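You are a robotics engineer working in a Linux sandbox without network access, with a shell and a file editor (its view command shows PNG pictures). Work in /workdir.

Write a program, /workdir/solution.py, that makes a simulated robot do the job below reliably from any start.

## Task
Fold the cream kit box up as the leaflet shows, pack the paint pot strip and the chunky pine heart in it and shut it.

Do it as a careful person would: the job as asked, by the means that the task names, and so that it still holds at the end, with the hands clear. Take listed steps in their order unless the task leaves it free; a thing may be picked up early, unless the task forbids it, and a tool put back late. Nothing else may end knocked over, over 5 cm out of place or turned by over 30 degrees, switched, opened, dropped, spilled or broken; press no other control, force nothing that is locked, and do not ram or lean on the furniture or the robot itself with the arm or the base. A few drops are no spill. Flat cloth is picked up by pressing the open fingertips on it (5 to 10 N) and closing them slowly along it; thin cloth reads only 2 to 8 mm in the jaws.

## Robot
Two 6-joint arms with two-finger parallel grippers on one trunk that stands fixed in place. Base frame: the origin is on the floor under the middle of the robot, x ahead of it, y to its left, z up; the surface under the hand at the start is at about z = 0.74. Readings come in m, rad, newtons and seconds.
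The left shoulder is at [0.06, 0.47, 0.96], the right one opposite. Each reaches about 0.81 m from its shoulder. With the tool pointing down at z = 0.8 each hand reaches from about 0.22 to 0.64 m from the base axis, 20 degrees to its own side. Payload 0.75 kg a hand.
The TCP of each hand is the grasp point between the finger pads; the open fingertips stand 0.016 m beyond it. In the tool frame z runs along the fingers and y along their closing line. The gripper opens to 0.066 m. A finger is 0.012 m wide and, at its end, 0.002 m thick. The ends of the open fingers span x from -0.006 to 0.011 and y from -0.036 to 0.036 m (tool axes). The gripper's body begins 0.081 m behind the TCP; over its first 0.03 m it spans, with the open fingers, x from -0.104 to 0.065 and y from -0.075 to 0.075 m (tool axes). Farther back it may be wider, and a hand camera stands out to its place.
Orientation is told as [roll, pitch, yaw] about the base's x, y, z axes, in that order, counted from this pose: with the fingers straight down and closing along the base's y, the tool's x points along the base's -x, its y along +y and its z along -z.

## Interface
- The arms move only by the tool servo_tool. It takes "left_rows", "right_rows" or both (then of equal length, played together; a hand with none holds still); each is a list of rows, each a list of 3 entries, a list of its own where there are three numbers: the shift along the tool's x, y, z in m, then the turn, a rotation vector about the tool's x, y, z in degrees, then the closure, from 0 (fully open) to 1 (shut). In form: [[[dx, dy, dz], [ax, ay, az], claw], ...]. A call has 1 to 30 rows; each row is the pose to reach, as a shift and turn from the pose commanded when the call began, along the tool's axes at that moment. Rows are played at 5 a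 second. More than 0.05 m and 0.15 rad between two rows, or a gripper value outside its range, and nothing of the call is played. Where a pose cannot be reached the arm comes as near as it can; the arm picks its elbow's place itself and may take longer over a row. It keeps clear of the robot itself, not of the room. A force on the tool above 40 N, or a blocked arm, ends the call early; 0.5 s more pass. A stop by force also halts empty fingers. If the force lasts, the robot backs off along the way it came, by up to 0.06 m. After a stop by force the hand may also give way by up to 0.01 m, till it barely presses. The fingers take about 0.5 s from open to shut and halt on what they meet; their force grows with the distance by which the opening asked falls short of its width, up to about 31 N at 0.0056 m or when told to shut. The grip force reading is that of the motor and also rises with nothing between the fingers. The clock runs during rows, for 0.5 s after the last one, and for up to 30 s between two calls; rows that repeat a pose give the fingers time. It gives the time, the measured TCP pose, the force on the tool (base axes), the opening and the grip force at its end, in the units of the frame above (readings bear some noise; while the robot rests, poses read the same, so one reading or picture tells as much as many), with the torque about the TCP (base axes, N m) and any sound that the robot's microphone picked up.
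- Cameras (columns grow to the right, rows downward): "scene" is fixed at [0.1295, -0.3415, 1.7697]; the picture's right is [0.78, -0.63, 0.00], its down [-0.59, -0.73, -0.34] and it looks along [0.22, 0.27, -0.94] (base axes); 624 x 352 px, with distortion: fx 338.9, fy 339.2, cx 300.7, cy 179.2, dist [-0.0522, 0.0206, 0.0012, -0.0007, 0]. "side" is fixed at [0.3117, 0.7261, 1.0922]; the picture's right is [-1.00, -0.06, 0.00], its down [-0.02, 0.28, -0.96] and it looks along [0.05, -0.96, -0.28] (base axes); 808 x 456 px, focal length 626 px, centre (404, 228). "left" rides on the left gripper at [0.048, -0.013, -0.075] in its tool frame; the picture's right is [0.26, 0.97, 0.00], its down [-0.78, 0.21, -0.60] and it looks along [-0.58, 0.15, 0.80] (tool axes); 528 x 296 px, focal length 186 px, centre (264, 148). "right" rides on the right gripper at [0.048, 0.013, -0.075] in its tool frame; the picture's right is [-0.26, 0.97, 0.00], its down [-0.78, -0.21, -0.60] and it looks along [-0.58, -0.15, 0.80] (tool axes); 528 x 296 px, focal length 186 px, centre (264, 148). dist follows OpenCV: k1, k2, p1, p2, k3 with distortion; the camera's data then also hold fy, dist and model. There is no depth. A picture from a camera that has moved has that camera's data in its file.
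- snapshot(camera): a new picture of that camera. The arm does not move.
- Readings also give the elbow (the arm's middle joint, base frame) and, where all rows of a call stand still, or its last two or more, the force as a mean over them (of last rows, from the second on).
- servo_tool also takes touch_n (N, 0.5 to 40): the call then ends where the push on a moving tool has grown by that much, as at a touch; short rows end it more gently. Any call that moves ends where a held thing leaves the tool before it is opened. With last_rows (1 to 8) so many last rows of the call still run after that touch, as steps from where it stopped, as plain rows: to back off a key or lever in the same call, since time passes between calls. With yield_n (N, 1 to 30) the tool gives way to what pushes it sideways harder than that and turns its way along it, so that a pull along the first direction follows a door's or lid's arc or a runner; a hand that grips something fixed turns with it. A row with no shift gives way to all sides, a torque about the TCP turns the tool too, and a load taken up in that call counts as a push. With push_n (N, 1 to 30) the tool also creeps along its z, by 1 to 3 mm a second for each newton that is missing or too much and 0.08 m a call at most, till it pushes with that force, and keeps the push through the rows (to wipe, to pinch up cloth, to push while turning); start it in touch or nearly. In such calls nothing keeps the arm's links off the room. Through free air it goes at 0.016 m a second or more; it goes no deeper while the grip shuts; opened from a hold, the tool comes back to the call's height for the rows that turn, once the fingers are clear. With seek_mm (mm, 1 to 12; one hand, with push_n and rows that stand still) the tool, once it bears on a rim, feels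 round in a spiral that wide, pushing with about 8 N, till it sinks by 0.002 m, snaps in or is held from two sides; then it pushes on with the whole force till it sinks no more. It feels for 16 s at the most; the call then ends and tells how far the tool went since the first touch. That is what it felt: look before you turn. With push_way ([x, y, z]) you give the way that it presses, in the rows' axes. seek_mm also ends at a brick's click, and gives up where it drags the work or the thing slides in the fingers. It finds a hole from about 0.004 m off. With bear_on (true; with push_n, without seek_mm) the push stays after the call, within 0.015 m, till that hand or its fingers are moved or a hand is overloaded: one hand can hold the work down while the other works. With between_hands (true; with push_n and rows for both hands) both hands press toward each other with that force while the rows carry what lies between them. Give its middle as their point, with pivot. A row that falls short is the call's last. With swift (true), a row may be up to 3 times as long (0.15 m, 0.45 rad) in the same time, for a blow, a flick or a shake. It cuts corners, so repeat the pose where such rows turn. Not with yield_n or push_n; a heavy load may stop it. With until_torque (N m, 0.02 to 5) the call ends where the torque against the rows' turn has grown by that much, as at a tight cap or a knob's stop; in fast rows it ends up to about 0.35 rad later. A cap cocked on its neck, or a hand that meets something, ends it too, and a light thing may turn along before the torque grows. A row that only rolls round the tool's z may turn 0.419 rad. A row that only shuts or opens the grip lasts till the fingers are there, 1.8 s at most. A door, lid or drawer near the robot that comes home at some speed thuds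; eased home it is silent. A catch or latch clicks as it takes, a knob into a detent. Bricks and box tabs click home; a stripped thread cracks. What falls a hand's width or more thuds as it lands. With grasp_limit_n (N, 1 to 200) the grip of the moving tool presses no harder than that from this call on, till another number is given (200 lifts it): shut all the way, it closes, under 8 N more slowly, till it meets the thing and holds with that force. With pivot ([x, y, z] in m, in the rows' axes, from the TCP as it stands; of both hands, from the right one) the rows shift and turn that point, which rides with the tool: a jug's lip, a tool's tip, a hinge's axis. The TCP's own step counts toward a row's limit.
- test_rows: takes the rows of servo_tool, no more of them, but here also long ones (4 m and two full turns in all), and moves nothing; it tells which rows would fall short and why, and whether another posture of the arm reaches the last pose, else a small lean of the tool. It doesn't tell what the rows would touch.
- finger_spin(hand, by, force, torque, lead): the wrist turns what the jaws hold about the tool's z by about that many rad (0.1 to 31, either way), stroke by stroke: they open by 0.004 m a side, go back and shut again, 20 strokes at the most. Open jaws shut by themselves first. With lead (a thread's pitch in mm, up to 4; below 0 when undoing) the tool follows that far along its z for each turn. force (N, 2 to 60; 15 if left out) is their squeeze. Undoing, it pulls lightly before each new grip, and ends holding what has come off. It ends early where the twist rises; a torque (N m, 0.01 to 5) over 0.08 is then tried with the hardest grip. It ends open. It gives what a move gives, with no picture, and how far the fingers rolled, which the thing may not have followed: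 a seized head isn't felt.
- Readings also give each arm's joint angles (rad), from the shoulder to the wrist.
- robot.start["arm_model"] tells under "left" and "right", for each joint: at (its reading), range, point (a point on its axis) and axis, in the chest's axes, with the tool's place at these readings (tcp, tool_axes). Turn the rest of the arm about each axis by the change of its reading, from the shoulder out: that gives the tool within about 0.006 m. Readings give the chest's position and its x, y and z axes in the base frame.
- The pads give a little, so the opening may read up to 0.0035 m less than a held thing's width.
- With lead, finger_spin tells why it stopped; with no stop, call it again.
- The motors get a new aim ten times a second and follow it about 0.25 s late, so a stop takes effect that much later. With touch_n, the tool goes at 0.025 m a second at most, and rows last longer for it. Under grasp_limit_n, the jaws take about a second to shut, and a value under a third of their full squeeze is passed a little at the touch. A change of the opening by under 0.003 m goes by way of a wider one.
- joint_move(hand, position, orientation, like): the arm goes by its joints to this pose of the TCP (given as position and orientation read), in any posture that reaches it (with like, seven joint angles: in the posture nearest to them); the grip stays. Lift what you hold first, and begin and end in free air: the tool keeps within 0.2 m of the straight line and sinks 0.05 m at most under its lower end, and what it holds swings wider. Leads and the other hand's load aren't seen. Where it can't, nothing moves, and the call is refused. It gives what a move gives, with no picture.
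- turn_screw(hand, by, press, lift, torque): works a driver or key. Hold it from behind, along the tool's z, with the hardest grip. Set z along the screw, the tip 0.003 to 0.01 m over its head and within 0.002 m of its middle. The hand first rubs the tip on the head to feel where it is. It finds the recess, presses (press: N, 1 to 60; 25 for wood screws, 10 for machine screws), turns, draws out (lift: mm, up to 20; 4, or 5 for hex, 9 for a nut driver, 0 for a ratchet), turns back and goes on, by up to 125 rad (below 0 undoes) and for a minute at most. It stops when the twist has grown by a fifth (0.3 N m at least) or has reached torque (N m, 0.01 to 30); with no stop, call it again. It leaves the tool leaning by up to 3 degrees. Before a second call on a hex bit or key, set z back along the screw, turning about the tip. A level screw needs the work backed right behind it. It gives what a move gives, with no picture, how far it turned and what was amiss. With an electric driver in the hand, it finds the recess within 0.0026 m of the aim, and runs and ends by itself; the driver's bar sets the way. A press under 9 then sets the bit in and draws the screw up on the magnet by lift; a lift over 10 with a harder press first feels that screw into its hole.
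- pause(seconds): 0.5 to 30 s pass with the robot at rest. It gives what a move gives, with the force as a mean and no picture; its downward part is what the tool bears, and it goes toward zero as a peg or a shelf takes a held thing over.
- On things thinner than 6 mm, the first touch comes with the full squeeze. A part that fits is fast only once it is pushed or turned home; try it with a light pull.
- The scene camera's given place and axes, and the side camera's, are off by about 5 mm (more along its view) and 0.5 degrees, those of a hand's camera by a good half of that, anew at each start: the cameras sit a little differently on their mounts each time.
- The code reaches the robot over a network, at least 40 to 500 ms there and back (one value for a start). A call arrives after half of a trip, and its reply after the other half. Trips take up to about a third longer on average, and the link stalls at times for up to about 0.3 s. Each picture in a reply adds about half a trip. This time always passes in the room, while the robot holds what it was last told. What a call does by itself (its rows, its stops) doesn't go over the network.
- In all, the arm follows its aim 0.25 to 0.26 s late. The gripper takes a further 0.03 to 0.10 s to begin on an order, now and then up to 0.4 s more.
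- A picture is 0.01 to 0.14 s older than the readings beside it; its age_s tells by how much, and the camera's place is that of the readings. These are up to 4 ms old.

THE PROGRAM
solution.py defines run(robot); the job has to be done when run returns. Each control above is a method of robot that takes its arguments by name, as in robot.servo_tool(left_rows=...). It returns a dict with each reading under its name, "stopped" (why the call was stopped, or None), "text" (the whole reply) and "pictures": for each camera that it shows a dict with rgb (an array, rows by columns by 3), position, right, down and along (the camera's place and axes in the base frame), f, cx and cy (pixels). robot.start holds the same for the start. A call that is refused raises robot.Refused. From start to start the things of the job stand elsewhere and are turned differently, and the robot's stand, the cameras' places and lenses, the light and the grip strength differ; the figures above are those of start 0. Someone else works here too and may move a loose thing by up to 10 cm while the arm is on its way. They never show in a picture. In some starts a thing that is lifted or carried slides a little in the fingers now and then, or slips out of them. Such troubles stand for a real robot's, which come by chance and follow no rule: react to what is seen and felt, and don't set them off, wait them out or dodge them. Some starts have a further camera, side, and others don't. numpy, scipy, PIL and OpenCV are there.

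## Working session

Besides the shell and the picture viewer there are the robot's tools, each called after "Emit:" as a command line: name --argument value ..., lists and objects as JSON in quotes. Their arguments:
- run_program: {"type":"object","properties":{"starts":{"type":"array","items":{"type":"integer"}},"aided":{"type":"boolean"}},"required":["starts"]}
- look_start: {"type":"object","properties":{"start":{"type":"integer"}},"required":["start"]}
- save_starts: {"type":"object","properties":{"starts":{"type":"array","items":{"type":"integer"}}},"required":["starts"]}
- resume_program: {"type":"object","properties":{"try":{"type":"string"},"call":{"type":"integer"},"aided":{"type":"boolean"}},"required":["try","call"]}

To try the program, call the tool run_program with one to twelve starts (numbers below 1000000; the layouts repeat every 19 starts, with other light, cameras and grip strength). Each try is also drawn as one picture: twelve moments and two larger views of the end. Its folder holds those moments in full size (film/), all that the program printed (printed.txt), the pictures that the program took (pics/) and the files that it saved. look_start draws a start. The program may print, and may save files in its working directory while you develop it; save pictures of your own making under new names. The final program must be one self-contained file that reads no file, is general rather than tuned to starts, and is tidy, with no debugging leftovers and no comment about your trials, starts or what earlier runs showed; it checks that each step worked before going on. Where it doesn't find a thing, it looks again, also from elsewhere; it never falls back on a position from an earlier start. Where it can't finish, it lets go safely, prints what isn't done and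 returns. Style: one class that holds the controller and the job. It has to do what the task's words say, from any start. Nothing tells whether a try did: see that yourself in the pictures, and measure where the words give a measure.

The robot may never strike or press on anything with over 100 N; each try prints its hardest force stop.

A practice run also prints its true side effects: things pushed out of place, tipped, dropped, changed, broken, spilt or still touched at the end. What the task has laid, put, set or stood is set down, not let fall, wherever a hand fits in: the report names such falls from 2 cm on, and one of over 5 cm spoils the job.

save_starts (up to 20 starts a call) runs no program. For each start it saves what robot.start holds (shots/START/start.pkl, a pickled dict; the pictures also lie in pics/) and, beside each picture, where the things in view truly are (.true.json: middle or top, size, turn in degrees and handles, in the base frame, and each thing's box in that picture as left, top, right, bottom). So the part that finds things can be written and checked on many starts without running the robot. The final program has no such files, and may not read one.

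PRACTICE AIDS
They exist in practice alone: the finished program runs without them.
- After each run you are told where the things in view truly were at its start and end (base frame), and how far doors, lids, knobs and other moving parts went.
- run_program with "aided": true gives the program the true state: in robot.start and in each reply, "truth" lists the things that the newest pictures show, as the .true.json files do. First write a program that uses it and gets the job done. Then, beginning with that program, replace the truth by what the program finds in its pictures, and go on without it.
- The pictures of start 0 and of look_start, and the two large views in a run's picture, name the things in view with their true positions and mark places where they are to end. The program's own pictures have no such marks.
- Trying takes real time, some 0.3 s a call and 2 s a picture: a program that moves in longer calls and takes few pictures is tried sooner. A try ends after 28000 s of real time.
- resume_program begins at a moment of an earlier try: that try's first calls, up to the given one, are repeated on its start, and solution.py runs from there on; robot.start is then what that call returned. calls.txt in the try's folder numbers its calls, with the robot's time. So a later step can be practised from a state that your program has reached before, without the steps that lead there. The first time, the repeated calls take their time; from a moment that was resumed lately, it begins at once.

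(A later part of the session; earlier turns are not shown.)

```bash
cd /workdir && cat src/a_head.py src/b_motion.py
```

```text
"""Folds the cream kit box as its leaflet shows, packs the paint pot strip and the pine heart in it and shuts it."""
import re
from types import SimpleNamespace

import cv2
import numpy as np
from scipy.spatial.transform import Rotation

X, Y, Z = np.eye(3)
HANDS = ("left", "right")
SIDE = {"left": 1, "right": -1}
OTHER = {"left": "right", "right": "left"}
TABLE = 0.74
CARD = 0.002

JOINTS = [0, 1, 3, 4, 5, 6]
DOWN = np.diag([-1.0, 1.0, -1.0])
TIP = np.array([0.003, 0, 0.0175])
SLACK = np.zeros(6)
# Of each joint: its play, and how far it gives per N m under a load on the tool and under the arm's own weight.
PLAY = np.radians([0.14, 0.8, 0.48, 0.1, 0.22, 0.2])
GIVE = np.radians([0.85, 0.25, 0.22, 0.6, 0.4, 1.2])
SAG = np.radians(0.128)
# How far an arm's readings may be off: six joints, its stand, and the shift and turn of the camera on its mount.
DOUBT = np.r_[np.radians([1, 1, 1, 2, 3, 5]), [0.004] * 3, [0.003] * 3, [0.005] * 3]
# In the tool frame: an open finger's outline (up its ridge, across its end, down its pad) and the corners of the gripper's body.
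FINGER = np.array([[12.27, 42.02, -4], [8.38, 32.78, 16], [-1.63, 32.64, 16], [-8.19, 34.28, -4]]) / 1000
BODY = np.array([[x, y, z] for x in (-0.104, 0.065) for y in (-0.075, 0.075) for z in (-0.081, -0.111)])
# Poses that turn every joint while the camera sees the blank: spin, lean, pitch, x, y toward the own side, height.
SIGHTS = [(0, 0, -20, 0.30, 0, 0.16), (60, 20, 0, 0.34, 0.02, 0.12), (95, 0, 20, 0.38, 0.10, 0.10), (105, 25, 0, 0.35, 0.03, 0.11),
          (-60, 10, 0, 0.31, 0.12, 0.12), (-90, 30, -10, 0.33, 0, 0.09), (0, 30, 10, 0.33, 0, 0.09)]

# The blank in mm (x to the box's right, y toward its lid). Of each panel: its parent, a point of its crease, the way
# from the crease into the panel, and its outline (the right half of those in the middle).
MIDDLE = {
    "floor": (None, (0, 0), (0, 1), [(76.2, -80.6), (76.2, 80.6)]),
    "front": ("floor", (0, -80.6), (0, -1), [(76, -80.6), (76, -133)]),
    "ridge": ("front", (0, -133), (0, -1), [(76, -133), (73, -138.9)]),
    "inner": ("ridge", (0, -138.9), (0, -1), [(73.2, -138.9), (70.7, -191), (61, -191), (61, -193), (25, -193), (25, -191)]),
    "back": ("floor", (0, 80.6), (0, 1), [(76, 80.6), (76, 133.1)]),
    "lid": ("back", (0, 133.1), (0, 1), [(76, 133.1), (72, 138), (72, 279), (72, 286.2)]),
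    "flap": ("lid", (0, 286.2), (0, 1), [(67.5, 286.2), (56.5, 330)])}
PAIRED = {
    "side": ("floor", (76.2, 0), (1, 0), [(76.2, -77.4), (129, -77.4), (129, 77.4), (76.2, 77.4)]),
    "front ear": ("side", (103, -77.7), (0, -1), [(78, -77.7), (78, -136.1), (117.8, -136.1), (127.5, -116.6), (127.5, -77.7)]),
    "back ear": ("side", (103, 77.7), (0, 1), [(78, 77.7), (78, 136.1), (117.8, 136.1), (127.5, 116.6), (127.5, 77.7)]),
    "wing": ("lid", (72, 210), (1, 0), [(72, 138), (84, 141), (100, 156), (110.6, 173), (117.3, 189), (117.3, 262.3), (72, 279.4)])}
# From the crease to the free edge, of the panels that are picked up off the table.
LENGTH = {"left side": 52.8, "right side": 52.8, "inner": 52.1, "flap": 43.8}
# Where the box is worked on (x, y, yaw): within reach of both hands, off the robot's stand and the back of the table.
FAR_SIDE_PLACE = (0.32, -0.03, 180)
NEAR_SIDE_PLACE = (0.372, -0.03, 176)
WORK_PLACE = (0.348, -0.015, 180)
# The table is kept clear for that up to this x and y.
WORK_ROOM = (0.5, 0.22)


def sind(degrees):
    return np.sin(np.radians(degrees))


def cosd(degrees):
    return np.cos(np.radians(degrees))


def unit(v):
    return np.asarray(v, float) / np.linalg.norm(v)


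def turn(w):
    """The rotation matrix of a rotation vector."""
    return cv2.Rodrigues(np.asarray(w, float))[0]


def about(axis, degrees):
    return turn(unit(axis) * np.radians(degrees))


def rotvec(R):
    return Rotation.from_matrix(R).as_rotvec()


def facing(hand, spin=0, lean=0, pitch=0):
    """Tool axes: spun so that the camera is toward the other hand at 90, the wrist leaning to its own side and back."""
    return about(Y, -pitch) @ about(X, -SIDE[hand] * lean) @ about(Z, SIDE[hand] * spin) @ DOWN


def overbend(rest):
    """How far a hand has to bend a crease for it to spring back to this angle."""
    return 14 + rest / 0.6


def drawing():
    """Every panel of the blank in metres, with points along its edges and their outward normals."""
    listed = {name: (parent, at, way, half + [(-x, y) for x, y in half[::-1]], 1) for name, (parent, at, way, half) in MIDDLE.items()}
    for name, (parent, at, way, outline) in PAIRED.items():
        for side, sign in (("right", 1), ("left", -1)):
            listed[f"{side} {name}"] = parent if parent in MIDDLE else f"{side} {parent}", at, way, outline, sign
    panels = {}
    for name, (parent, at, way, outline, sign) in listed.items():
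        corners = np.array([(sign * x, y, 0) for x, y in outline]) / 1000
        way = np.array([sign * way[0], way[1], 0.0])
        winding = np.sign(cv2.contourArea(np.float32(corners[:, :2] * 1000), True))
        edge = [(a + unit(b - a) * t, winding * np.cross(unit(b - a), Z)) for a, b in zip(corners, np.roll(corners, -1, 0))
                for t in np.arange(0.003, np.linalg.norm(b - a) - 0.0025, 0.004)]
        panels[name] = SimpleNamespace(parent=parent, at=np.array([sign * at[0], at[1], 0]) / 1000, way=way, axis=np.cross(way, Z),
                                       corners=corners, points=np.array(edge)[:, 0], normals=np.array(edge)[:, 1])
    return panels


PANELS = drawing()


def frames(box):
    """The turn and shift that take each panel from the flat drawing to the base frame."""
    placed = {"floor": (turn(Z * np.radians(box["yaw"])), np.array([box["x"], box["y"], TABLE + CARD / 2]))}
    for name, panel in PANELS.items():
        if panel.parent:
            R, t = placed[panel.parent]
            folded = R @ turn(panel.axis * np.radians(box[name]))
            placed[name] = folded, t + (R - folded) @ panel.at
    return placed


def flat_blank(x, y, yaw):
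    return {"x": x, "y": y, "yaw": yaw, **{name: 0.0 for name, panel in PANELS.items() if panel.parent}}


def blank_rim():
    """Points on the upper side of the flat blank's cut edges, and their outward normals."""
    points, normals = [np.vstack([getattr(panel, key) for panel in PANELS.values()]) for key in ("points", "normals")]
    free = [all(cv2.pointPolygonTest(np.float32(panel.corners[:, :2]), (float(x), float(y)), False) < 0 for panel in PANELS.values())
            for x, y, _ in points + 0.004 * normals]
    return points[free] + Z * CARD / 2, normals[free]


RIM, RIM_NORMALS = blank_rim()


def arc(x, y, radius, first, last, bright=-1):
    """Points on an arc in mm, each with the way toward its brighter side: inward, or outward with bright 1."""
    way = np.array([(cosd(angle), sind(angle)) for angle in np.linspace(first, last, 16)])
    return np.c_[[x, y] + radius * way, bright * way]


def heart_outline():
    lobe = arc(13.8, 10, 15, -43, 150)
    half = np.vstack([lobe, np.linspace(np.r_[1.5, -23.5, lobe[0, 2:]], lobe[0], 10, endpoint=False)])
    return np.vstack([half, half * [-1, 1, -1, 1]])


# Of each thing, in mm: the edges of its top, its height, the mix of colours in which they show best, the grips on it
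# (x, y, heading of the closing line, how far askew that is), its width in them, and its place in the box.
THINGS = {
    "paint pot strip": SimpleNamespace(
        edges=np.vstack([arc(x, 0, radius, 0, 337.5, bright) for x in (-42, -14, 14, 42) for radius, bright in ((13, -1), (9.3, 1))]),
        height=24, colours=(0.3, 0.3, 0.4), wooden=False, grips=[(0, 0, 90 + by, abs(by)) for by in (0, -15, 15, -30, 30)],
        width=25, packed=(0, 30, 90)),
    "pine heart": SimpleNamespace(
        edges=heart_outline(), height=20, colours=(1, 0, 0), wooden=True, grips=[(-7, 2.9, -46.2, 0), (7, 2.9, 46.2, 0)],
        width=49, packed=(0, -22, 0))}


def view_of(picture):
    """A picture's colours as logarithms, with its lens and the place and axes of its camera."""
    axes = Rotation.from_matrix(np.array([picture["right"], picture["down"], picture["along"]]).T).as_matrix()
    return SimpleNamespace(lens=picture, log=np.log(picture["rgb"].astype(np.float32) + 8), at=np.array(picture["position"]), axes=axes)


def project(view, points, nudge=np.zeros(6)):
    """The pixels of these points, with the camera shifted and turned by the nudge."""
    seen = (points - view.at - nudge[:3]) @ (turn(nudge[3:]) @ view.axes)
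    depth = np.where(seen[..., 2] > 0.01, seen[..., 2], 1e-4)
    x, y = np.clip(seen[..., 0] / depth, -2.5, 2.5), np.clip(seen[..., 1] / depth, -2.5, 2.5)
    lens = view.lens
    k1, k2, p1, p2, k3 = lens.get("dist", np.zeros(5))
    r = x * x + y * y
    swell = 1 + r * (k1 + r * (k2 + r * k3))
    x, y = x * swell + 2 * p1 * x * y + p2 * (r + 2 * x * x), y * swell + p1 * (r + 2 * y * y) + 2 * p2 * x * y
    return np.stack([lens["cx"] + lens["f"] * x, lens["cy"] + lens.get("fy", lens["f"]) * y], -1) - 0.5


def sample(image, pixels, beyond=2):
    pixels = np.float32(pixels)
    return cv2.remap(image, pixels[..., 0], pixels[..., 1], cv2.INTER_LINEAR, borderValue=(beyond,) * 3)


def level_grid(xs, ys, z):
    return np.stack(np.broadcast_arrays(xs, ys[:, None], z), -1)


def wood_in(view):
    """Tells for each pixel whether it has the colour of the table."""
    log = cv2.GaussianBlur(view.log, (0, 0), 1)
    light, pale = log.mean(2), log[..., 2] - log[..., 0]
    pale = pale - np.percentile(pale[light >= min(np.log(90), np.median(light))], 12)
    return np.float32((light > np.log(60)) & (pale > -0.3) & (pale < 0.27))


def slopes_of(function, at, step):
    value = function(at)
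    return value, np.array([function(at + by) - value for by in step * np.eye(len(at))]).T / step


class BoxPacker:
    """Moves the two soft arms, follows the box and the things through the hands' cameras, and does the job.

    A way is (place between the fingertips, tool axes, closure, wrench that the tool exerts); what is None or left
    out stays as it is. A step that goes wrong raises RuntimeError and is taken up again after a new look.
    """

    def __init__(self, robot):
        self.robot = robot
        self.now = dict(robot.start)
        self.arm = {}
        for hand in HANDS:
            model, chest = robot.start["arm_model"][hand], np.array(robot.start["chest position"])
            at = np.array(model["at"])[JOINTS]
            self.arm[hand] = SimpleNamespace(
                at=at, range=np.array(model["range"])[JOINTS], points=np.array(model["point"])[JOINTS] + chest,
                axes=[unit(model["axis"][joint]) for joint in JOINTS], tcp=np.array(model["tcp"]) + chest,
                tool=Rotation.from_matrix(np.array(model["tool_axes"]).T).as_matrix(), error=np.zeros(15), claw=0.0)
            self.rest(hand, self.reading(hand), at)
        self.box = None
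        self.lays, self.sights = [], []
        self.things, self.held = {}, None
        self.scene = self.close_view = None
        self.clicked = False
        self.random = np.random.default_rng(0)

    # ---- The arms ----

    def chain(self, hand, q):
        """The tool's place and axes, and a point and the axis of each joint, at these joint angles."""
        arm = self.arm[hand]
        R, t, points, axes = np.eye(3), np.zeros(3), [], []
        for point, axis, angle in zip(arm.points, arm.axes, q - arm.at):
            points.append(R @ point + t)
            axes.append(R @ axis)
            R = R @ turn(axis * angle)
            t = points[-1] - R @ point
        return R @ arm.tcp + t, R @ arm.tool, np.array(points), np.array(axes)

    def inverse(self, hand, p, R, q):
        """The joint angles near q that bring the tool to a pose, and by how much they miss it."""
        low, high = self.arm[hand].range.T
        for _ in range(40):
            at, tool, points, axes = self.chain(hand, q)
            miss = np.r_[p - at, 0.2 * rotvec(R @ tool.T)]
            if np.linalg.norm(miss) < 2e-5:
                break
            J = np.hstack([np.cross(axes, at - points), 0.2 * axes]).T
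            step = np.linalg.solve(J.T @ J + 2e-5 * np.eye(6), J.T @ miss)
            q = np.clip(q + step * min(1, 0.3 / np.abs(step).max()), low + 0.02, high - 0.02)
        return q, np.linalg.norm(miss)

    def sag(self, hand, q):
        """How far the arm's own weight bends each joint."""
        p, R, points, axes = self.chain(hand, q)
        loads = [(1, 0.8, 0.3 * points[1] + 0.7 * points[2]), (2, 0.35, (points[2] + points[3]) / 2),
                 (3, 0.4, (points[3] + points[4]) / 2), (5, 0.67, p - 0.118 * R[:, 2])]
        return SAG * sum((np.arange(6) <= link) * (np.cross(at - points, -9.81 * kg * Z) * axes).sum(1) for link, kg, at in loads)

    def reading(self, hand):
        return np.array(self.now[hand + "_position"]), Rotation.from_euler("xyz", self.now[hand + "_orientation"]).as_matrix() @ DOWN

    def joints(self, hand):
        return self.inverse(hand, *self.reading(hand), np.array(self.now[hand + "_joint angles"])[JOINTS])[0]

    def opening(self, hand):
        return 1000 * self.now[hand + "_opening"]

    def tip(self, hand, q=None):
        """The true place between the fingertips and the tool's axes, now or at these joint readings."""
        error = self.arm[hand].error
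        p, R = self.chain(hand, (self.joints(hand) if q is None else q) + error[:6])[:2]
        return p + R @ TIP + error[6:9], R

    def aimed(self, hand):
        return self.tip(hand, self.arm[hand].aim)

    def solve(self, hand, p, R, q):
        error = self.arm[hand].error
        q, miss = self.inverse(hand, p - R @ TIP - error[6:9], R, q + error[:6])
        return q - error[:6], miss

    def stand_room(self, hand, q):
        """How far the gripper's body is from where the robot keeps it off its own stand."""
        p, R = self.chain(hand, q)[:2]
        corners = p + BODY @ R.T
        return np.maximum(corners[:, 0] - 0.18, corners[:, 2] - 0.88).min()

    def posture(self, hand, ways):
        """The joint angles at the first of these poses from which the arm gets through all of them best, and the strain."""
        shoulder, (p, R) = self.arm[hand].points[0], ways[0][:2]
        waist = -SIDE[hand] * np.arctan2(p[1] - shoulder[1], p[0] - shoulder[0])
        found = []
        for roll in (-2, 0, 2):
            first, miss = self.solve(hand, p, R, np.array([waist, 0.4, 1.7, 0, 0.9, roll]))
            if any(abs(first - other).max() < 0.1 for other, _ in found):
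                continue
            q, strain = first, 0.3 * abs(first[3]) + 0.1 * abs(first[5])
            for way in ways:
                last, (q, miss) = q, self.solve(hand, *way[:2], q)
                strain += 1000 * miss + 0.1 * abs(q - last).max() + 10 * max(abs(q[5]) - 2.9, 0) + 300 * max(-self.stand_room(hand, q), 0)
            found.append((first, strain))
        return min(found, key=lambda pair: pair[1])

    def route(self, hand, ways, step=0.03, swing=0.1, pace=0.34):
        """Rows (joint angles, closure, wrench) along straight legs, at most so far, so much turned and shut a row."""
        arm = self.arm[hand]
        q, claw, load = arm.aim, arm.claw, arm.load
        p, R = self.aimed(hand)
        rows = []
        for way in ways:
            p1, R1, claw1, load1 = [old if new is None else new for new, old in zip((*way, None, None, None), (p, R, claw, load))]
            spin = rotvec(R.T @ R1)
            n = int(max(np.linalg.norm(p1 - p) / step, np.linalg.norm(spin) / swing, abs(claw1 - claw) / pace,
                        np.linalg.norm(load1 - load) / 8) + 0.999) or 1
            for t in np.arange(1, n + 1) / n:
                q, miss = self.solve(hand, p + (p1 - p) * t, R @ turn(spin * t), q)
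                if miss > 0.006:
                    raise RuntimeError(f"a pose is out of the {hand} arm's reach")
                rows.append((q, claw + (claw1 - claw) * t, load + (load1 - load) * t))
            p, R, claw, load = np.array(p1), R1, claw1, load1
        if claw != arm.claw and len(rows) > 1:
            # The fingers answer sooner than the arm, so they are told one row later.
            claws = [arm.claw] + [row[1] for row in rows]
            rows = [(q, claw, load) for (q, _, load), claw in zip(rows + rows[-1:], claws)]
        return rows

    def headroom(self, hand):
        """The height at which a hand passes over its part of the box."""
        if not self.box:
            return TABLE + 0.15
        placed = frames(self.box)
        corners = np.vstack([PANELS[name].corners @ R.T + t for name, (R, t) in placed.items()])
        R, t = placed["floor"]
        own = (corners - t) @ R[:, 1] * SIDE[hand] < 0.085
        return max(TABLE + 0.09, corners[own, 2].max() + 0.035)

    def travel(self, hand, ways):
        """Rows that take a hand up, across by its joints and down to the first of the poses, in a posture fit for all."""
        (goal, axes, claw), (p, R), low = ways[0][:3], self.aimed(hand), self.headroom(hand)
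        rows = self.route(hand, [(np.r_[p[:2], max(p[2], low)], R, None, SLACK)], 0.04)
        over = np.r_[goal[:2], max(goal[2], low)]
        start, (end, miss) = rows[-1][0], self.solve(hand, over, axes, self.posture(hand, ways)[0])
        if miss > 0.02:
            raise RuntimeError(f"a place is out of the {hand} arm's reach")
        n = int(max(np.linalg.norm(over - p) / 0.04, abs(end - start).max() / 0.13, 2)) + 1
        for t in np.arange(1, n + 1) / n:
            q = start + (end - start) * t
            at, tool = self.tip(hand, q)
            if at[2] < low:
                q = self.solve(hand, np.r_[at[:2], low], tool, q)[0]
            rows.append((q, self.arm[hand].claw + (claw - self.arm[hand].claw) * t, SLACK))
        n = int((over[2] - goal[2]) / 0.025) + 1
        for t in np.arange(1, n + 1) / n:
            rows.append((self.solve(hand, over + (goal - over) * t, axes, rows[-1][0])[0], claw, SLACK))
        return rows

    def command(self, hand, q, claw, load):
        """The pose to ask for, so that the soft arm gets to q and pushes with the wrench there."""
        arm = self.arm[hand]
        p, R, points, axes = self.chain(hand, q)
        bent = q + GIVE * (np.hstack([np.cross(axes, p + R @ TIP - points), axes]) @ load)
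        arm.lead = np.clip(arm.lead + 4 * (bent - arm.bent), -PLAY, PLAY)
        arm.aim, arm.bent, arm.claw, arm.load = q, bent, claw, load
        return (*self.chain(hand, bent + arm.lead - self.sag(hand, q))[:2], claw)

    def rest(self, hand, pose, q):
        arm = self.arm[hand]
        arm.sent, arm.aim, arm.bent, arm.lead, arm.load = pose, q, q, np.zeros(6), SLACK

    def call(self, name, **arguments):
        try:
            reply = getattr(self.robot, name)(**arguments)
        except self.robot.Refused as refusal:
            raise RuntimeError(f"{name} was refused: {refusal}")
        self.now.update(reply)
        self.clicked |= "click" in str(reply.get("heard"))
        return reply

    def play(self, routes, **options):
        """Plays the rows of one hand or of both together, in as many calls as they need."""
        last = {hand: (*self.arm[hand].sent, self.arm[hand].claw) for hand in routes}
        steps = [{hand: self.command(hand, *rows[min(i, len(rows) - 1)]) for hand, rows in routes.items()}
                 for i in range(max(map(len, routes.values())))]
        while steps:
            sent, call = [], {}
            while steps and len(sent) < 30:
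                legs = {hand: (steps[0][hand][0] - p, rotvec(R.T @ steps[0][hand][1])) for hand, (p, R, _) in last.items()}
                parts = int(max(max(np.linalg.norm(shift) / 0.049, np.linalg.norm(spin) / 0.148) for shift, spin in legs.values())) + 1
                last = steps.pop(0) if parts == 1 else {
                    hand: (p + legs[hand][0] / parts, R @ turn(legs[hand][1] / parts), claw + (steps[0][hand][2] - claw) / parts)
                    for hand, (p, R, claw) in last.items()}
                sent.append(last)
            for hand in routes:
                p0, R0 = self.arm[hand].sent
                call[hand + "_rows"] = [[(R0.T @ (p - p0)).tolist(), np.degrees(rotvec(R0.T @ R)).tolist(), float(np.clip(claw, 0, 1))]
                                        for p, R, claw in [step[hand] for step in sent]]
            reply = self.call("servo_tool", **call, **options)
            for hand in routes:
                self.arm[hand].sent = self.reading(hand) if reply["stopped"] else last[hand][:2]
            row = re.search(r"stopped in row (\d+)", reply["text"])
            if row and "held thing" in reply["text"] and not self.held:
                steps = sent[int(row[1]) - 1:] + steps
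                last = {hand: (*self.reading(hand), steps[0][hand][2]) for hand in routes}
            elif reply["stopped"]:
                for hand in routes:
                    self.rest(hand, self.reading(hand), self.joints(hand))
                raise RuntimeError(f"the arm was stopped: {reply['stopped']}")
            elif any("out of reach" in key for key in reply):
                for hand in routes:
                    self.settle(hand)
                raise RuntimeError("the arm fell short of a pose")

    def settle(self, hand):
        """Tells the arm to stay where it is, so that the commanded pose is known."""
        q = self.joints(hand)
        p, R = self.chain(hand, q - self.sag(hand, q))[:2]
        self.rest(hand, (p, R), q)
        self.call("joint_move", hand=hand, position=p.tolist(), like=np.insert(q, 2, 0).tolist(),
                  orientation=Rotation.from_matrix(R @ DOWN).as_euler("xyz").tolist())

    def move(self, hand, *ways, step=0.03, swing=0.1, pace=0.34, **options):
        self.play({hand: self.route(hand, ways, step, swing, pace)}, **options)

    def go(self, hand, *ways):
        self.play({hand: self.travel(hand, ways)})

    def aside(self, *hands):
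        self.play({hand: self.travel(hand, [(np.array([0.3, 0.4 * SIDE[hand], 0.98]), facing(hand, 20), 0)]) for hand in hands})

    def press(self, hand, force):
        """From just above a surface, presses on it with this force and no more."""
        p, R = self.aimed(hand)
        self.move(hand, (p, R, None, np.r_[-4 * Z, 0, 0, 0]))
        p[2] = self.tip(hand)[0][2]
        self.move(hand, (p, R, None, np.r_[-force * Z, 0, 0, 0]))

    def hold_down(self, hand, at, R, claw, force):
        """Sets both fingertips on the card and presses."""
        at = at + Z * 0.005 * abs(R[2, 0])
        self.go(hand, (at + 0.03 * Z, R, claw))
        self.move(hand, (at,), step=0.008)
        self.press(hand, force)

    def let_up(self, hand, by=0.04):
        p = self.aimed(hand)[0]
        self.move(hand, (p + 0.002 * Z, None, None, SLACK), (p + 0.012 * Z,), (p + by * Z,))
```

```bash
cd /workdir && cat src/c_see.py
```

```text
    # ---- The cameras, and the errors of the arms ----

    def camera(self, hand, q, error):
        p, R = self.chain(hand, q + error[:6])[:2]
        at, axes = self.arm[hand].mount
        return p + error[6:9] + R @ (at + error[9:12]), R @ turn(error[12:]) @ axes

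    def snapshot(self, camera):
        return view_of(self.call("snapshot", camera=camera)["pictures"][camera])

    def look(self, hand):
        view = self.snapshot(hand)
        view.q = self.joints(hand)
        view.at, view.axes = self.camera(hand, view.q, self.arm[hand].error)
        return view

    def vantage(self, hand, target, R, distance):
        """The way from which a hand's camera has the target in the part of its picture that the fingers leave free."""
        return target + R @ (TIP - self.arm[hand].mount[0] - distance * np.array([-0.3, 0, 0.95])), R, 0

    def find_fingers(self, hand):
        """Finds how the camera sits on its mount from where the open fingers show in its picture."""
        arm, view, (p, R) = self.arm[hand], view_of(self.robot.start["pictures"][hand]), self.reading(hand)
        arm.mount = view.at, view.axes = R.T @ (view.at - p), R.T @ view.axes
        grey, by, prior = view.lens["rgb"].astype(np.float32).mean(2), np.zeros(6), np.diag(1 / DOUBT[9:] ** 2)
        ends = np.array([finger[k:k + 2] for finger in (FINGER, FINGER[::-1] * [1, -1, 1]) for k in range(3)])
        points = (ends[:, :1] + np.linspace(0.15, 0.85, 10)[:, None] * (ends[:, 1:] - ends[:, :1])).reshape(-1, 3)
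        for reach in (16, 10, 6, 3, 2, 2):
            along = np.repeat(project(view, ends[:, 1], by) - project(view, ends[:, 0], by), 10, 0)
            across = along[:, ::-1] * [-1, 1] / np.linalg.norm(along, axis=1, keepdims=True)
            at, steps = project(view, points, by), np.arange(-reach - 2, reach + 2.01, 0.25)
            across *= np.sign(across[15] @ (at[15] - at[5] / 2 - at[25] / 2))
            line = sample(grey, at[:, None] + steps[:, None] * across[:, None], 0)
            rise = np.maximum(line[:, 4:] - line[:, :-4], 0) * (line[:, :-4] < 90)
            rise *= abs(np.arange(rise.shape[1]) - rise.argmax(1)[:, None]) <= 6
            pixels = at + across * (rise @ steps[2:-2] / (rise.sum(1) + 1e-9))[:, None]
            for _ in range(3):
                miss, slopes = slopes_of(lambda by: ((project(view, points, by) - pixels) * across).sum(1), by, 1e-5)
                weighted = slopes * ((rise.max(1) > 15) / (0.4 + (miss / max(0.8, reach / 3)) ** 2))[:, None]
                by = by - np.linalg.solve(weighted.T @ slopes + prior, weighted.T @ miss + prior @ by)
        arm.error[9:] = by
        arm.fingers = by, np.linalg.cholesky(weighted.T @ slopes + prior).T

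    def match_blank(self, view, near=None, within=0.07):
        """Lays the flat drawing over the table as the view shows it; gives the best place, or None."""
        cell = 0.004
        xs, ys = np.arange(-0.1, 1.0, cell), np.arange(-0.9, 0.7, cell)
        colour = sample(view.log, project(view, level_grid(xs, ys, TABLE)))
        pale, lit = colour[..., 2] - colour[..., 0], colour.mean(-1) > np.log(80)
        ahead = np.outer(abs(ys + 0.1) < 0.5, abs(xs - 0.4) < 0.2)
        if (lit & ahead).sum() < 500:
            return None
        wood = np.percentile(pale[lit & ahead], 20)
        card = np.float32(np.where(lit, np.clip((pale - wood - 0.17) / 0.1, -1, 1), 0))
        best, most = None, 0.08
        for yaw in near["yaw"] + np.arange(-10, 11, 2.0) if near else np.arange(0, 360, 3.0):
            shape = np.zeros((185, 185), np.uint8)
            for panel in PANELS.values():
                cv2.fillPoly(shape, [np.int32(16 * (92 + panel.corners @ about(Z, yaw)[:2].T / cell))], 1, shift=4)
            shape = np.float32(cv2.morphologyEx(shape, cv2.MORPH_CLOSE, np.ones((3, 3))))
            rim = shape - cv2.blur(shape, (9, 9))
            score = cv2.filter2D(card, -1, rim / abs(rim).sum(), borderType=cv2.BORDER_CONSTANT)
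            score *= np.hypot(xs - near["x"], ys[:, None] - near["y"]) < within if near else ahead
            row, column = np.unravel_index(score.argmax(), score.shape)
            if score.max() > most:
                best, most = flat_blank(xs[column], ys[row], yaw), score.max()
        return best

    def find_rim(self, view, reach):
        """Looks across the blank's rim, up to so many pixels off, for the step from card to wood.

        Gives the points found, their pixels, the ways across, and how many points could have been found."""
        R, t = frames(self.box)["floor"]
        at, ahead, out = [project(view, (RIM + 0.001 * way) @ R.T + t) for way in (0, np.cross(Z, RIM_NORMALS), RIM_NORMALS)]
        along = (ahead - at) / (np.linalg.norm(ahead - at, axis=1, keepdims=True) + 1e-9)
        across = along[:, ::-1] * [-1, 1]
        across *= np.sign(((out - at) * across).sum(1, keepdims=True))
        steps = np.arange(-reach - 3, reach + 3.01, 0.5)
        line = np.mean([sample(view.log, at[:, None] + steps[:, None] * across[:, None] + k * along[:, None]) for k in (-1.2, 0, 1.2)], 0)
        sums = np.cumsum(np.pad(line, ((0, 0), (1, 0), (0, 0))), 1)
        drop = (2 * sums[:, 4:-4] - sums[:, :-8] - sums[:, 8:]) / 4
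        steps = steps[3:-4] + 0.25
        dark = cv2.blur(np.float32(line.mean(-1) < np.log(70)), (15, 1))[:, 3:-4] > 0.25
        strength = np.where(dark, 0, drop[..., 2] - drop[..., 0])
        best = np.clip(strength.argmax(1), 1, len(steps) - 2)
        a, b, c = [strength[np.arange(len(at)), best + k] for k in (-1, 0, 1)]
        offset = steps[best] + 0.25 * np.clip((a - c) / np.minimum(a - 2 * b + c, -1e-6), -2, 2)
        good = (b > 0.07) & (abs(offset) < reach)
        return RIM[good] @ R.T + t, (at + offset[:, None] * across)[good], across[good], (~dark[:, len(steps) // 2]).sum()

    def sight(self, hand):
        """Finds the flat blank in a hand's picture and keeps where that puts the camera, as seen from the blank."""
        view = self.look(hand)
        seen = self.match_blank(view, self.box)
        if not seen:
            return False
        (R, t), (seen_axes, seen_at) = frames(self.box)["floor"], frames(seen)["floor"]
        view.at, view.axes = R @ seen_axes.T @ (view.at - seen_at) + t, R @ seen_axes.T @ view.axes
        for reach in (12, 8, 5, 3, 2):
            points, pixels, across, expected = self.find_rim(view, reach)
            if len(points) < 30:
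                return False
            for _ in range(4):
                miss, slopes = slopes_of(lambda by: ((project(view, points, by) - pixels) * across).sum(1), np.zeros(6), 1e-5)
                weighted = slopes / (1 + (miss / max(0.4, reach / 5)) ** 2)[:, None]
                by = -np.linalg.solve(weighted.T @ slopes + reach * np.diag([3e3] * 3 + [1e2] * 3), weighted.T @ miss)
                view.at, view.axes = view.at + by[:3], turn(by[3:]) @ view.axes
        if (abs(miss) < 1).sum() < 0.6 * expected:
            return False
        spread = np.linalg.inv(weighted.T @ slopes + np.eye(6)) + np.diag([0.0003] * 3 + [0.001] * 3) ** 2
        weight = np.linalg.cholesky(np.linalg.inv(spread)).T
        self.sights.append((hand, len(self.lays) - 1, view.q, R.T @ (view.at - t), R.T @ view.axes, weight))
        return True

    def calibrate(self):
        """Fits the errors of both arms and the places where the blank lay to all sights; tells how badly each sight fits."""
        def misses(guess):
            errors = dict(zip(HANDS, guess[:30].reshape(2, 15) * DOUBT))
            out = [guess[:30]] + [self.arm[hand].fingers[1] @ (errors[hand][9:] - self.arm[hand].fingers[0]) for hand in HANDS]
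            for hand, lay, q, at, axes, weight in self.sights:
                x, y, yaw = guess[30:].reshape(-1, 3)[lay]
                (p, lens), R = self.camera(hand, q, errors[hand]), about(Z, yaw)
                out.append(weight @ np.r_[p - [x / 100, y / 100, TABLE + CARD / 2] - R @ at, rotvec(lens @ (R @ axes).T)])
            return np.concatenate(out)

        guess = np.concatenate([self.arm[hand].error / DOUBT for hand in HANDS] + [np.multiply(lay, [100, 100, 1]) for lay in self.lays])
        for limit in (1e3, 1e3, 6, 3, 3):
            miss, slopes = slopes_of(misses, guess, 1e-4)
            weighted = slopes / (1 + (miss / limit) ** 2)[:, None]
            guess -= np.linalg.solve(weighted.T @ slopes + 1e-6 * np.eye(len(guess)), weighted.T @ miss)
        for hand, error in zip(HANDS, guess[:30].reshape(2, 15) * DOUBT):
            self.arm[hand].error = error
        self.lays = list(guess[30:].reshape(-1, 3) / [100, 100, 1])
        self.box = flat_blank(*self.lays[-1])
        return np.sqrt((misses(guess)[42:].reshape(-1, 6) ** 2).mean(1))

    def study(self, poses, higher):
        """Looks at the flat blank from these poses of each hand, to learn where it lies and how far the readings are off."""
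        before = self.lays, self.sights, [self.arm[hand].error for hand in HANDS]
        self.lays, self.sights = self.lays + [(self.box["x"], self.box["y"], self.box["yaw"])], list(self.sights)
        for hand, y in (("right", self.box["y"] - 0.06), ("left", max(self.box["y"] + 0.1, 0.02))):
            self.aside(OTHER[hand])
            for spin, lean, pitch, x, out, z in poses:
                way = np.array([x, y + SIDE[hand] * out, TABLE + z + higher]), facing(hand, spin, lean, pitch), 0
                if self.posture(hand, [way])[1] < 1:
                    self.go(hand, way)
                    self.sight(hand)
        fits = self.calibrate()
        good = [sight[0] for sight, fit in zip(self.sights, fits) if fit < 5 and sight[1] == len(self.lays) - 1]
        if min(map(good.count, HANDS)) < len(poses) // 2 or (fits > 8).sum() > 1:
            self.lays, self.sights, (self.arm["left"].error, self.arm["right"].error) = before
            raise RuntimeError("the looks at the blank don't agree")

    # ---- Following the box ----

    def render(self, view, placed):
        """Paints the box as a hand's view would show it: 1 on card, 2 on its edges."""
        image, shapes = np.zeros(view.log.shape[:2], np.uint8), []
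        for name, (R, t) in placed.items():
            seen = (PANELS[name].corners @ R.T + t - view.at) @ view.axes
            middle, depth = (seen.max(0) + seen.min(0)) / 2, seen[:, 2] - 0.02
            if depth.min() < 0:
                cut = []
                for a, b, da, db in zip(seen, np.roll(seen, -1, 0), depth, np.roll(depth, -1)):
                    cut += [a] * int(da > 0) + [a + (b - a) * da / (da - db + 1e-12)] * int(da * db < 0)
                seen = np.array(cut)
            if len(seen):
                pixels = seen[:, :2] / seen[:, 2:] * view.lens["f"] + [view.lens["cx"] - 0.5, view.lens["cy"] - 0.5]
                shapes.append((9 if name == "floor" else middle @ middle, [np.int32(16 * pixels)]))
        for _, shape in sorted(shapes, key=lambda pair: -pair[0]):
            cv2.fillPoly(image, shape, 1, shift=4)
            cv2.polylines(image, shape, True, 2, shift=4)
        return image

    def weigh(self, view, box):
        """Gives each pixel its evidence for showing card, and for showing an edge; the dark grippers tell nothing."""
        log = cv2.GaussianBlur(view.log, (0, 0), 0.7)
        light, pale = log.mean(2), log[..., 2] - log[..., 0]
        on = (self.render(view, frames(box)) == 1) & (light > np.log(80))
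        if on.sum() < 200:
            view.card = view.edge = np.zeros_like(light)
            return
        dark = light < np.percentile(light[on], 70) - 1.05
        seen = cv2.dilate(cv2.morphologyEx(np.uint8(dark), cv2.MORPH_OPEN, np.ones((7, 7))), np.ones((7, 7))) == 0
        hue = pale - 0.18 * light
        hue -= np.median(hue[on])
        view.card = np.float32(np.clip(np.minimum(hue + 0.13, 0.1 - hue) / 0.05, -1, 1) * ~dark * seen)
        steep = sum(weight * cv2.Sobel(image, -1, k, 1 - k) ** 2 for image, weight in ((light, 1), (pale, 2)) for k in (0, 1)) / 64
        steep = cv2.GaussianBlur(steep / (steep + 0.05 ** 2), (0, 0), 1)
        view.edge = np.float32(6 * (steep - cv2.GaussianBlur(steep, (0, 0), 6)) * seen - view.card / 2)

    def track(self, views, doubts):
        """Searches the named measures of the box, each doubted by so much, for the painting that fits the views best."""
        keys, scale, n = list(doubts), np.array(list(doubts.values())), len(doubts)

        def state(guess):
            return {**self.box, **{key: self.box[key] + by for key, by in zip(keys, guess * scale)}}

        def merit(guess):
            placed, total = frames(state(guess)), -40 * guess @ guess
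            for view in views:
                image = self.render(view, placed)
                total += cv2.mean(view.card, image)[0] * cv2.countNonZero(image) + view.edge[image == 2].sum()
            return total

        def scan(guess):
            for i in np.flatnonzero(scale > 4):
                tries = [guess] + [guess + np.eye(n)[i] * (by - guess[i]) for by in np.arange(-3, 3, 2 / scale[i])]
                guess = max(tries, key=merit)
            return guess

        best = np.zeros(n)
        for width, crowd in ((1, 20), (0.3, 8)):
            for view in views:
                self.weigh(view, state(best))
            middle, spread = scan(best), width ** 2 * np.eye(n)
            best = middle
            for generation in range(7):
                tries = self.random.multivariate_normal(middle, spread, n * (crowd if generation < 2 else 8))
                fittest = np.array(sorted(tries, key=merit)[-2 * n:])
                middle, spread = fittest.mean(0), 0.3 * spread + 0.7 * (fittest - middle).T @ (fittest - middle) / len(fittest)
            best = max((middle, best), key=merit)
        self.box = state(best)

    def check(self, *hands, moved=0.004, **angles):
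        """Looks with these hands where the box is and how the named panels stand, doubting each by so many degrees."""
        self.track([self.look(hand) for hand in hands], {"x": moved, "y": moved, "yaw": 200 * moved, **angles})

    def overlook(self, hand):
        """The way from which a hand sees the whole box from its own side."""
        distance = 0.28 + 1.15 * max(self.headroom(hand) - TABLE - 0.16, 0)
        return self.vantage(hand, self.spot(0, 20 - 60 * SIDE[hand]), facing(hand, 0, 25), distance)

    def survey(self, moved=0.006, **angles):
        """Looks at the box from both sides."""
        self.play({hand: self.travel(hand, [self.overlook(hand)]) for hand in HANDS})
        self.check(*HANDS, moved=moved, **angles)

    def spot(self, x, y, z=0):
        """The place of a point given in mm along the box's floor and above it."""
        R, t = frames(self.box)["floor"]
        return t + R @ np.array([x, y, z + 1]) / 1000

    def upright(self, hand, spin=0, lean=0, pitch=0):
        return about(Z, self.box["yaw"] - 180) @ facing(hand, spin, lean, pitch)
```

```bash
cd /workdir && cat src/d_things.py
```

```text
    # ---- The strip and the heart ----

    def match_thing(self, view, name, middle, reach, cell=0.002, yaws=np.arange(0, 360, 8)):
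        """Lays a thing's edges over the table around a place; gives the best place (x, y, yaw) and how well they fit there."""
        thing, half = THINGS[name], int(0.06 / cell)
        xs, ys = [at + np.arange(-reach - 0.06, reach + 0.06, cell) for at in middle[:2]]
        pixels = project(view, level_grid(xs, ys, TABLE + thing.height / 1000))
        colour = sample(view.log, pixels)
        shade = cv2.GaussianBlur(colour @ np.float32(thing.colours), (0, 0), 0.0016 / cell)
        slope = np.stack([cv2.Sobel(shade, -1, 1 - k, k) for k in (0, 1)], -1) / (8000 * cell)
        lit = cv2.erode(np.uint8(colour.max(-1) > np.log(60)), np.ones((5, 5)))
        slope *= lit[..., None] / np.sqrt((slope ** 2).sum(-1, keepdims=True) + 0.012 ** 2)
        slope -= 0.7 * cv2.GaussianBlur(slope, (0, 0), 0.008 / cell)
        weight = np.outer(abs(ys - middle[1]) <= reach, abs(xs - middle[0]) <= reach)
        if thing.wooden:
            weight = weight * cv2.blur(sample(wood_in(view), pixels, 0), (half // 2, half // 2)) ** 2
        found = []
        for yaw in yaws:
            R, shape = about(Z, yaw)[:2, :2], np.zeros((2 * half + 1, 2 * half + 1, 2), np.float32)
            columns, rows = np.rint(thing.edges[:, :2] @ R.T / (1000 * cell)).astype(int).T + half
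            np.add.at(shape, (rows, columns), thing.edges[:, 2:] @ R.T / len(rows))
            fit = weight * sum(cv2.filter2D(slope[..., k], -1, shape[..., k], borderType=cv2.BORDER_CONSTANT) for k in (0, 1))
            row, column = np.unravel_index(fit.argmax(), fit.shape)
            found.append((np.array([xs[column], ys[row], yaw]), fit.max()))
        return max(found, key=lambda pair: pair[1])

    def spy(self, view, name, middle, reach):
        """The exact place of a thing in a close view, or None."""
        rough = self.match_thing(view, name, middle, reach)[0]
        place, fit = self.match_thing(view, name, rough, 0.006, 0.001, rough[2] + np.arange(-12, 13, 2))
        return place if fit > 0.58 else None

    def look_at(self, hand, at, distance):
        """Looks at a place on the table from the side of the hand's shoulder."""
        away = (np.r_[at[:2], 0] - self.arm[hand].points[0]) * [1, 1, 0]
        pitch = np.clip(130 * (np.linalg.norm(away) - 0.35), 0, 40)
        R = about(Z, np.degrees(np.arctan2(away[1], away[0]))) @ facing(hand, 0, 0, pitch)
        way = self.vantage(hand, np.r_[at[:2], TABLE], R, distance)
        way[0][0], way[0][2] = max(way[0][0], 0.27), max(way[0][2], self.headroom(hand))
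        if SIDE[hand] * self.aimed(OTHER[hand])[0][1] > -0.3:
            self.aside(OTHER[hand])
        self.go(hand, way)
        return self.look(hand)

    def hand_for(self, at):
        return "left" if np.linalg.norm(at[:2] - self.arm["left"].points[0, :2]) < 0.73 or at[1] > 0 else "right"

    def guesses(self, name):
        """Places where a thing may be: where it was seen last, then what wider views from several places show."""
        if name in self.things:
            yield self.things[name]
        self.aside(*HANDS)
        self.scene = self.snapshot("scene")
        yield self.match_thing(self.scene, name, (0.5, 0.12), 0.3)[0]
        for hand, x, y in (("left", 0.34, 0.15), ("left", 0.5, 0.2), ("left", 0.62, 0.1), ("right", 0.45, -0.1), ("left", 0.35, 0.35)):
            place, fit = self.match_thing(self.look_at(hand, np.array([x, y]), 0.33), name, (x, y), 0.25)
            if fit > 0.45:
                yield place

    def find(self, name):
        """Finds a thing and has a close look at it."""
        for guess in self.guesses(name):
            for _ in range(3):
                self.close_view = self.look_at(self.hand_for(guess), guess, 0.22)
                place = self.spy(self.close_view, name, guess, 0.12)
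                if place is None:
                    break
                if np.linalg.norm((place - guess)[:2]) < 0.025:
                    self.things[name] = place
                    return
                guess = place
        self.things.pop(name, None)
        raise RuntimeError(f"the {name} is nowhere to be seen")

    def outline(self, name, place):
        return THINGS[name].edges[:, :2] @ about(Z, place[2])[:2, :2].T / 1000 + place[:2]

    def clutter(self, name, views):
        """Gives a test of how many points aren't seen to be free: of the other thing, and of all that isn't table or box."""
        maps = [(view, np.maximum(wood_in(view), self.render(view, frames(self.box)) > 0)) for view in views]
        others = [self.outline(other, place) for other, place in self.things.items() if other != name]

        def test(points, room):
            free = np.max([sample(image, project(view, points)[None], 0)[0] for view, image in maps], 0)
            near = [np.linalg.norm(points[:, None, :2] - other, axis=2).min() for other in others]
            return 1 - free.mean() + (min(near, default=1) < room)
        return test

    def holding(self, at, heading, tilt):
        """The pose in which the fingers, tilted about their closing line, hold something that stands at a place."""
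        R = about(Z, heading - 90) @ about(Y, tilt) @ DOWN
        return np.r_[at[:2], TABLE + 0.013 + 0.005 * abs(sind(tilt))] + R[:, 2] * 0.007 / cosd(tilt), R

    def in_reach(self, hand, ways):
        shoulder = self.arm[hand].points[0]
        for p, R in ways:
            if np.linalg.norm((p - 0.2 * R[:, 2] - shoulder)[:2]) > 0.6 or (p + (BODY - TIP) @ R.T)[:, 2].min() < TABLE + 0.022:
                return False
        return self.posture(hand, ways)[1] < 1.5

    def grips(self, name, steepest):
        """The grips on a thing, the best first: the place held, heading and tilt, and where the thing's middle is from it."""
        thing, place, found = THINGS[name], self.things[name], []
        clutter = self.clutter(name, [self.close_view, self.scene])
        feet = np.array([[x, sign * (thing.width / 2000 + y), 0] for x in (-0.008, 0.008) for y in (0.01, 0.02) for sign in (-1, 1)])
        for x, y, heading, askew in thing.grips:
            at = place[:2] + about(Z, place[2])[:2, :2] @ [x / 1000, y / 1000]
            for flip in (0, 180):
                for tilt in range(-steepest, steepest + 1, 8):
                    p, R = self.holding(at, place[2] + heading + flip, tilt)
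                    cost = abs(tilt) / 40 + askew / 20 + 4 * clutter(p + feet @ R.T, 0.006) + 2 * clutter(p + (BODY - TIP) @ R.T, 0)
                    found.append((cost, SimpleNamespace(at=at, heading=place[2] + heading + flip, tilt=tilt, place=place)))
        return [grip for _, grip in sorted(found, key=lambda pair: pair[0])]

    def passage(self, grip, at, heading, floor):
        """The poses that carry a thing from its grip to a new place, as low as may be."""
        spin, poses = (heading - grip.heading + 180) % 360 - 180, []
        for t in np.linspace(0, 1, 7):
            p, R = self.holding(grip.at + (at - grip.at) * t, grip.heading + spin * t, grip.tilt)
            over_box = self.box["front"] > 10 and np.linalg.norm((p - self.spot(0, 0))[:2]) < 0.22
            poses.append((p + Z * (0.072 if over_box else 0.036), R))
        p, R = self.holding(at, heading, grip.tilt)
        return [self.holding(grip.at, grip.heading, grip.tilt)] + poses + [(p + Z * floor, R)]

    def plan(self, name, hands, targets, steepest, floor=0.0):
        """The first hand, grip and passage that bring a thing to one of the targets (place held, heading), or None."""
        grips = self.grips(name, steepest)
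        for hand in hands:
            for grip in grips:
                p, R = self.holding(grip.at, grip.heading, grip.tilt)
                if self.in_reach(hand, [(p, R), (p + 0.04 * Z, R)]):
                    for at, heading in targets(grip):
                        poses = self.passage(grip, at, heading, floor)
                        if self.in_reach(hand, poses[-1:]) and self.in_reach(hand, poses):
                            return hand, grip, poses
        return None

    def plan_packing(self, name, box):
        x, y, heading = THINGS[name].packed
        R, t = frames(box)["floor"]
        at = (t + R @ [x / 1000, y / 1000, 0])[:2]
        return self.plan(name, ["left"], lambda grip: [(at, box["yaw"] + heading + flip) for flip in (0, 180)], 24, CARD)

    def carried_to(self, grip, at, heading):
        """Where a thing ends whose grip is brought to this place and heading."""
        spin = heading - grip.heading
        return np.r_[at + about(Z, spin)[:2, :2] @ (grip.place[:2] - grip.at), grip.place[2] + spin]

    def in_the_way(self, name, place):
        return (self.outline(name, place) < WORK_ROOM).all(1).any()

    def plan_parking(self, name):
        """Plans to put a thing on bare table, if possible beside the work place and near the left arm."""
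        clutter = self.clutter(name, [self.scene])
        ring = np.array([[cosd(angle), sind(angle)] for angle in range(0, 360, 60)])

        def targets(grip):
            found = []
            for at in level_grid(np.arange(0.29, 0.52, 0.02), np.arange(-0.06, 0.43, 0.02), 0)[..., :2].reshape(-1, 2):
                for heading in range(0, 180, 45):
                    place = self.carried_to(grip, at, heading)
                    room = (self.outline(name, place)[::8, None] + 0.018 * ring).reshape(-1, 2)
                    cost = 20 * clutter(np.c_[room, np.full(len(room), TABLE)], 0.022)
                    if cost < 2:
                        found.append((cost + self.in_the_way(name, place) + 4 * np.linalg.norm(at - [0.3, 0.27]), at, heading))
            return [(at, heading + flip) for _, at, heading in sorted(found, key=lambda each: each[0]) for flip in (0, 180)]
        return self.plan(name, HANDS, targets, 48)

    def carry(self, name, hand, grip, poses):
        """Picks a thing up, carries it through the poses and sets it down; tells whether it was still where it had been seen."""
        thing, (p, R), (end, end_axes) = THINGS[name], poses[0], poses[-1]
        claw = max(1 - (thing.width + 26) / 66, 0)
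        if SIDE[hand] * self.aimed(OTHER[hand])[0][1] > -0.3:
            self.aside(OTHER[hand])
        self.go(hand, (p + 0.085 * Z - 0.02 * R[:, 2], R, 0), *poses)
        place = self.spy(self.look(hand), name, grip.place, 0.02)
        if place is None or np.linalg.norm((place - grip.place)[:2]) > 0.012:
            return False
        p = p + np.r_[(place - grip.place)[:2], 0]
        self.move(hand, (p + 0.03 * Z, R, claw), (p,), step=0.015)
        self.move(hand, (p, R, 1), pace=0.15)
        try:
            if abs(self.opening(hand) - thing.width) > 9:
                raise RuntimeError(f"the fingers missed the {name}")
            self.held = hand, p, R
            self.move(hand, (p + 0.012 * Z,), *poses[1:-1], (end + 0.012 * Z, end_axes), step=0.02)
            self.things[name] = self.carried_to(grip, end[:2], np.degrees(np.arctan2(end_axes[1, 1], end_axes[0, 1])))
            self.move(hand, (end + 0.001 * Z,), step=0.004)
            self.press(hand, 4)
            self.held = None
        finally:
            self.put_back()
            self.release(hand, 14)
            self.move(hand, (self.aimed(hand)[0] + 0.08 * Z,), step=0.02)
        return True

    def put_back(self):
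        """Sets a thing that is still in the fingers down where it was taken from."""
        if self.held:
            (hand, p, R), self.held = self.held, None
            if self.opening(hand) > 10:
                self.move(hand, (np.r_[self.aimed(hand)[0][:2], p[2] + 0.072], None, None, SLACK), (p + 0.072 * Z, R), (p + 0.012 * Z,))
                self.move(hand, (p,), step=0.004)

    def release(self, hand, by):
        """Opens the fingers by so many mm from where they are."""
        self.arm[hand].claw = np.clip(1 - (self.opening(hand) + 2) / 66, 0, 1)
        self.move(hand, (None, None, max(self.arm[hand].claw - by / 66, 0), SLACK), pace=0.07)

    def park(self):
        """Takes both things off the work place, to where the left hand can fetch them for the box."""
        self.scene = self.snapshot("scene")
        for name in THINGS:
            self.find(name)
        for name in sorted(THINGS, key=lambda name: -self.things[name][1]):
            for _ in range(6):
                self.find(name)
                if not self.in_the_way(name, self.things[name]) and self.plan_packing(name, flat_blank(*WORK_PLACE)):
                    break
                self.aside(*HANDS)
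                self.scene = self.snapshot("scene")
                plan = self.plan_parking(name)
                if not plan:
                    raise RuntimeError(f"there is no way to move the {name}")
                self.carry(name, *plan)
            else:
                raise RuntimeError(f"the {name} is still in the way")

    def packed(self, name):
        """Whether a thing lies on the box's floor, clear of where the wings and the flap go."""
        R, t = frames(self.box)["floor"]
        inside = (self.outline(name, self.things[name]) - t[:2]) @ R[:2, :2]
        return (abs(inside - [0, 0.007]) < 0.069).all()

    def pack(self):
        for name in THINGS:
            for _ in range(5):
                self.find(name)
                if self.packed(name):
                    break
                plan = self.plan_packing(name, self.box) or self.plan_parking(name)
                if not plan:
                    raise RuntimeError(f"there is no way to pack the {name}")
                self.carry(name, *plan)
            else:
                raise RuntimeError(f"the {name} is not in the box")
```

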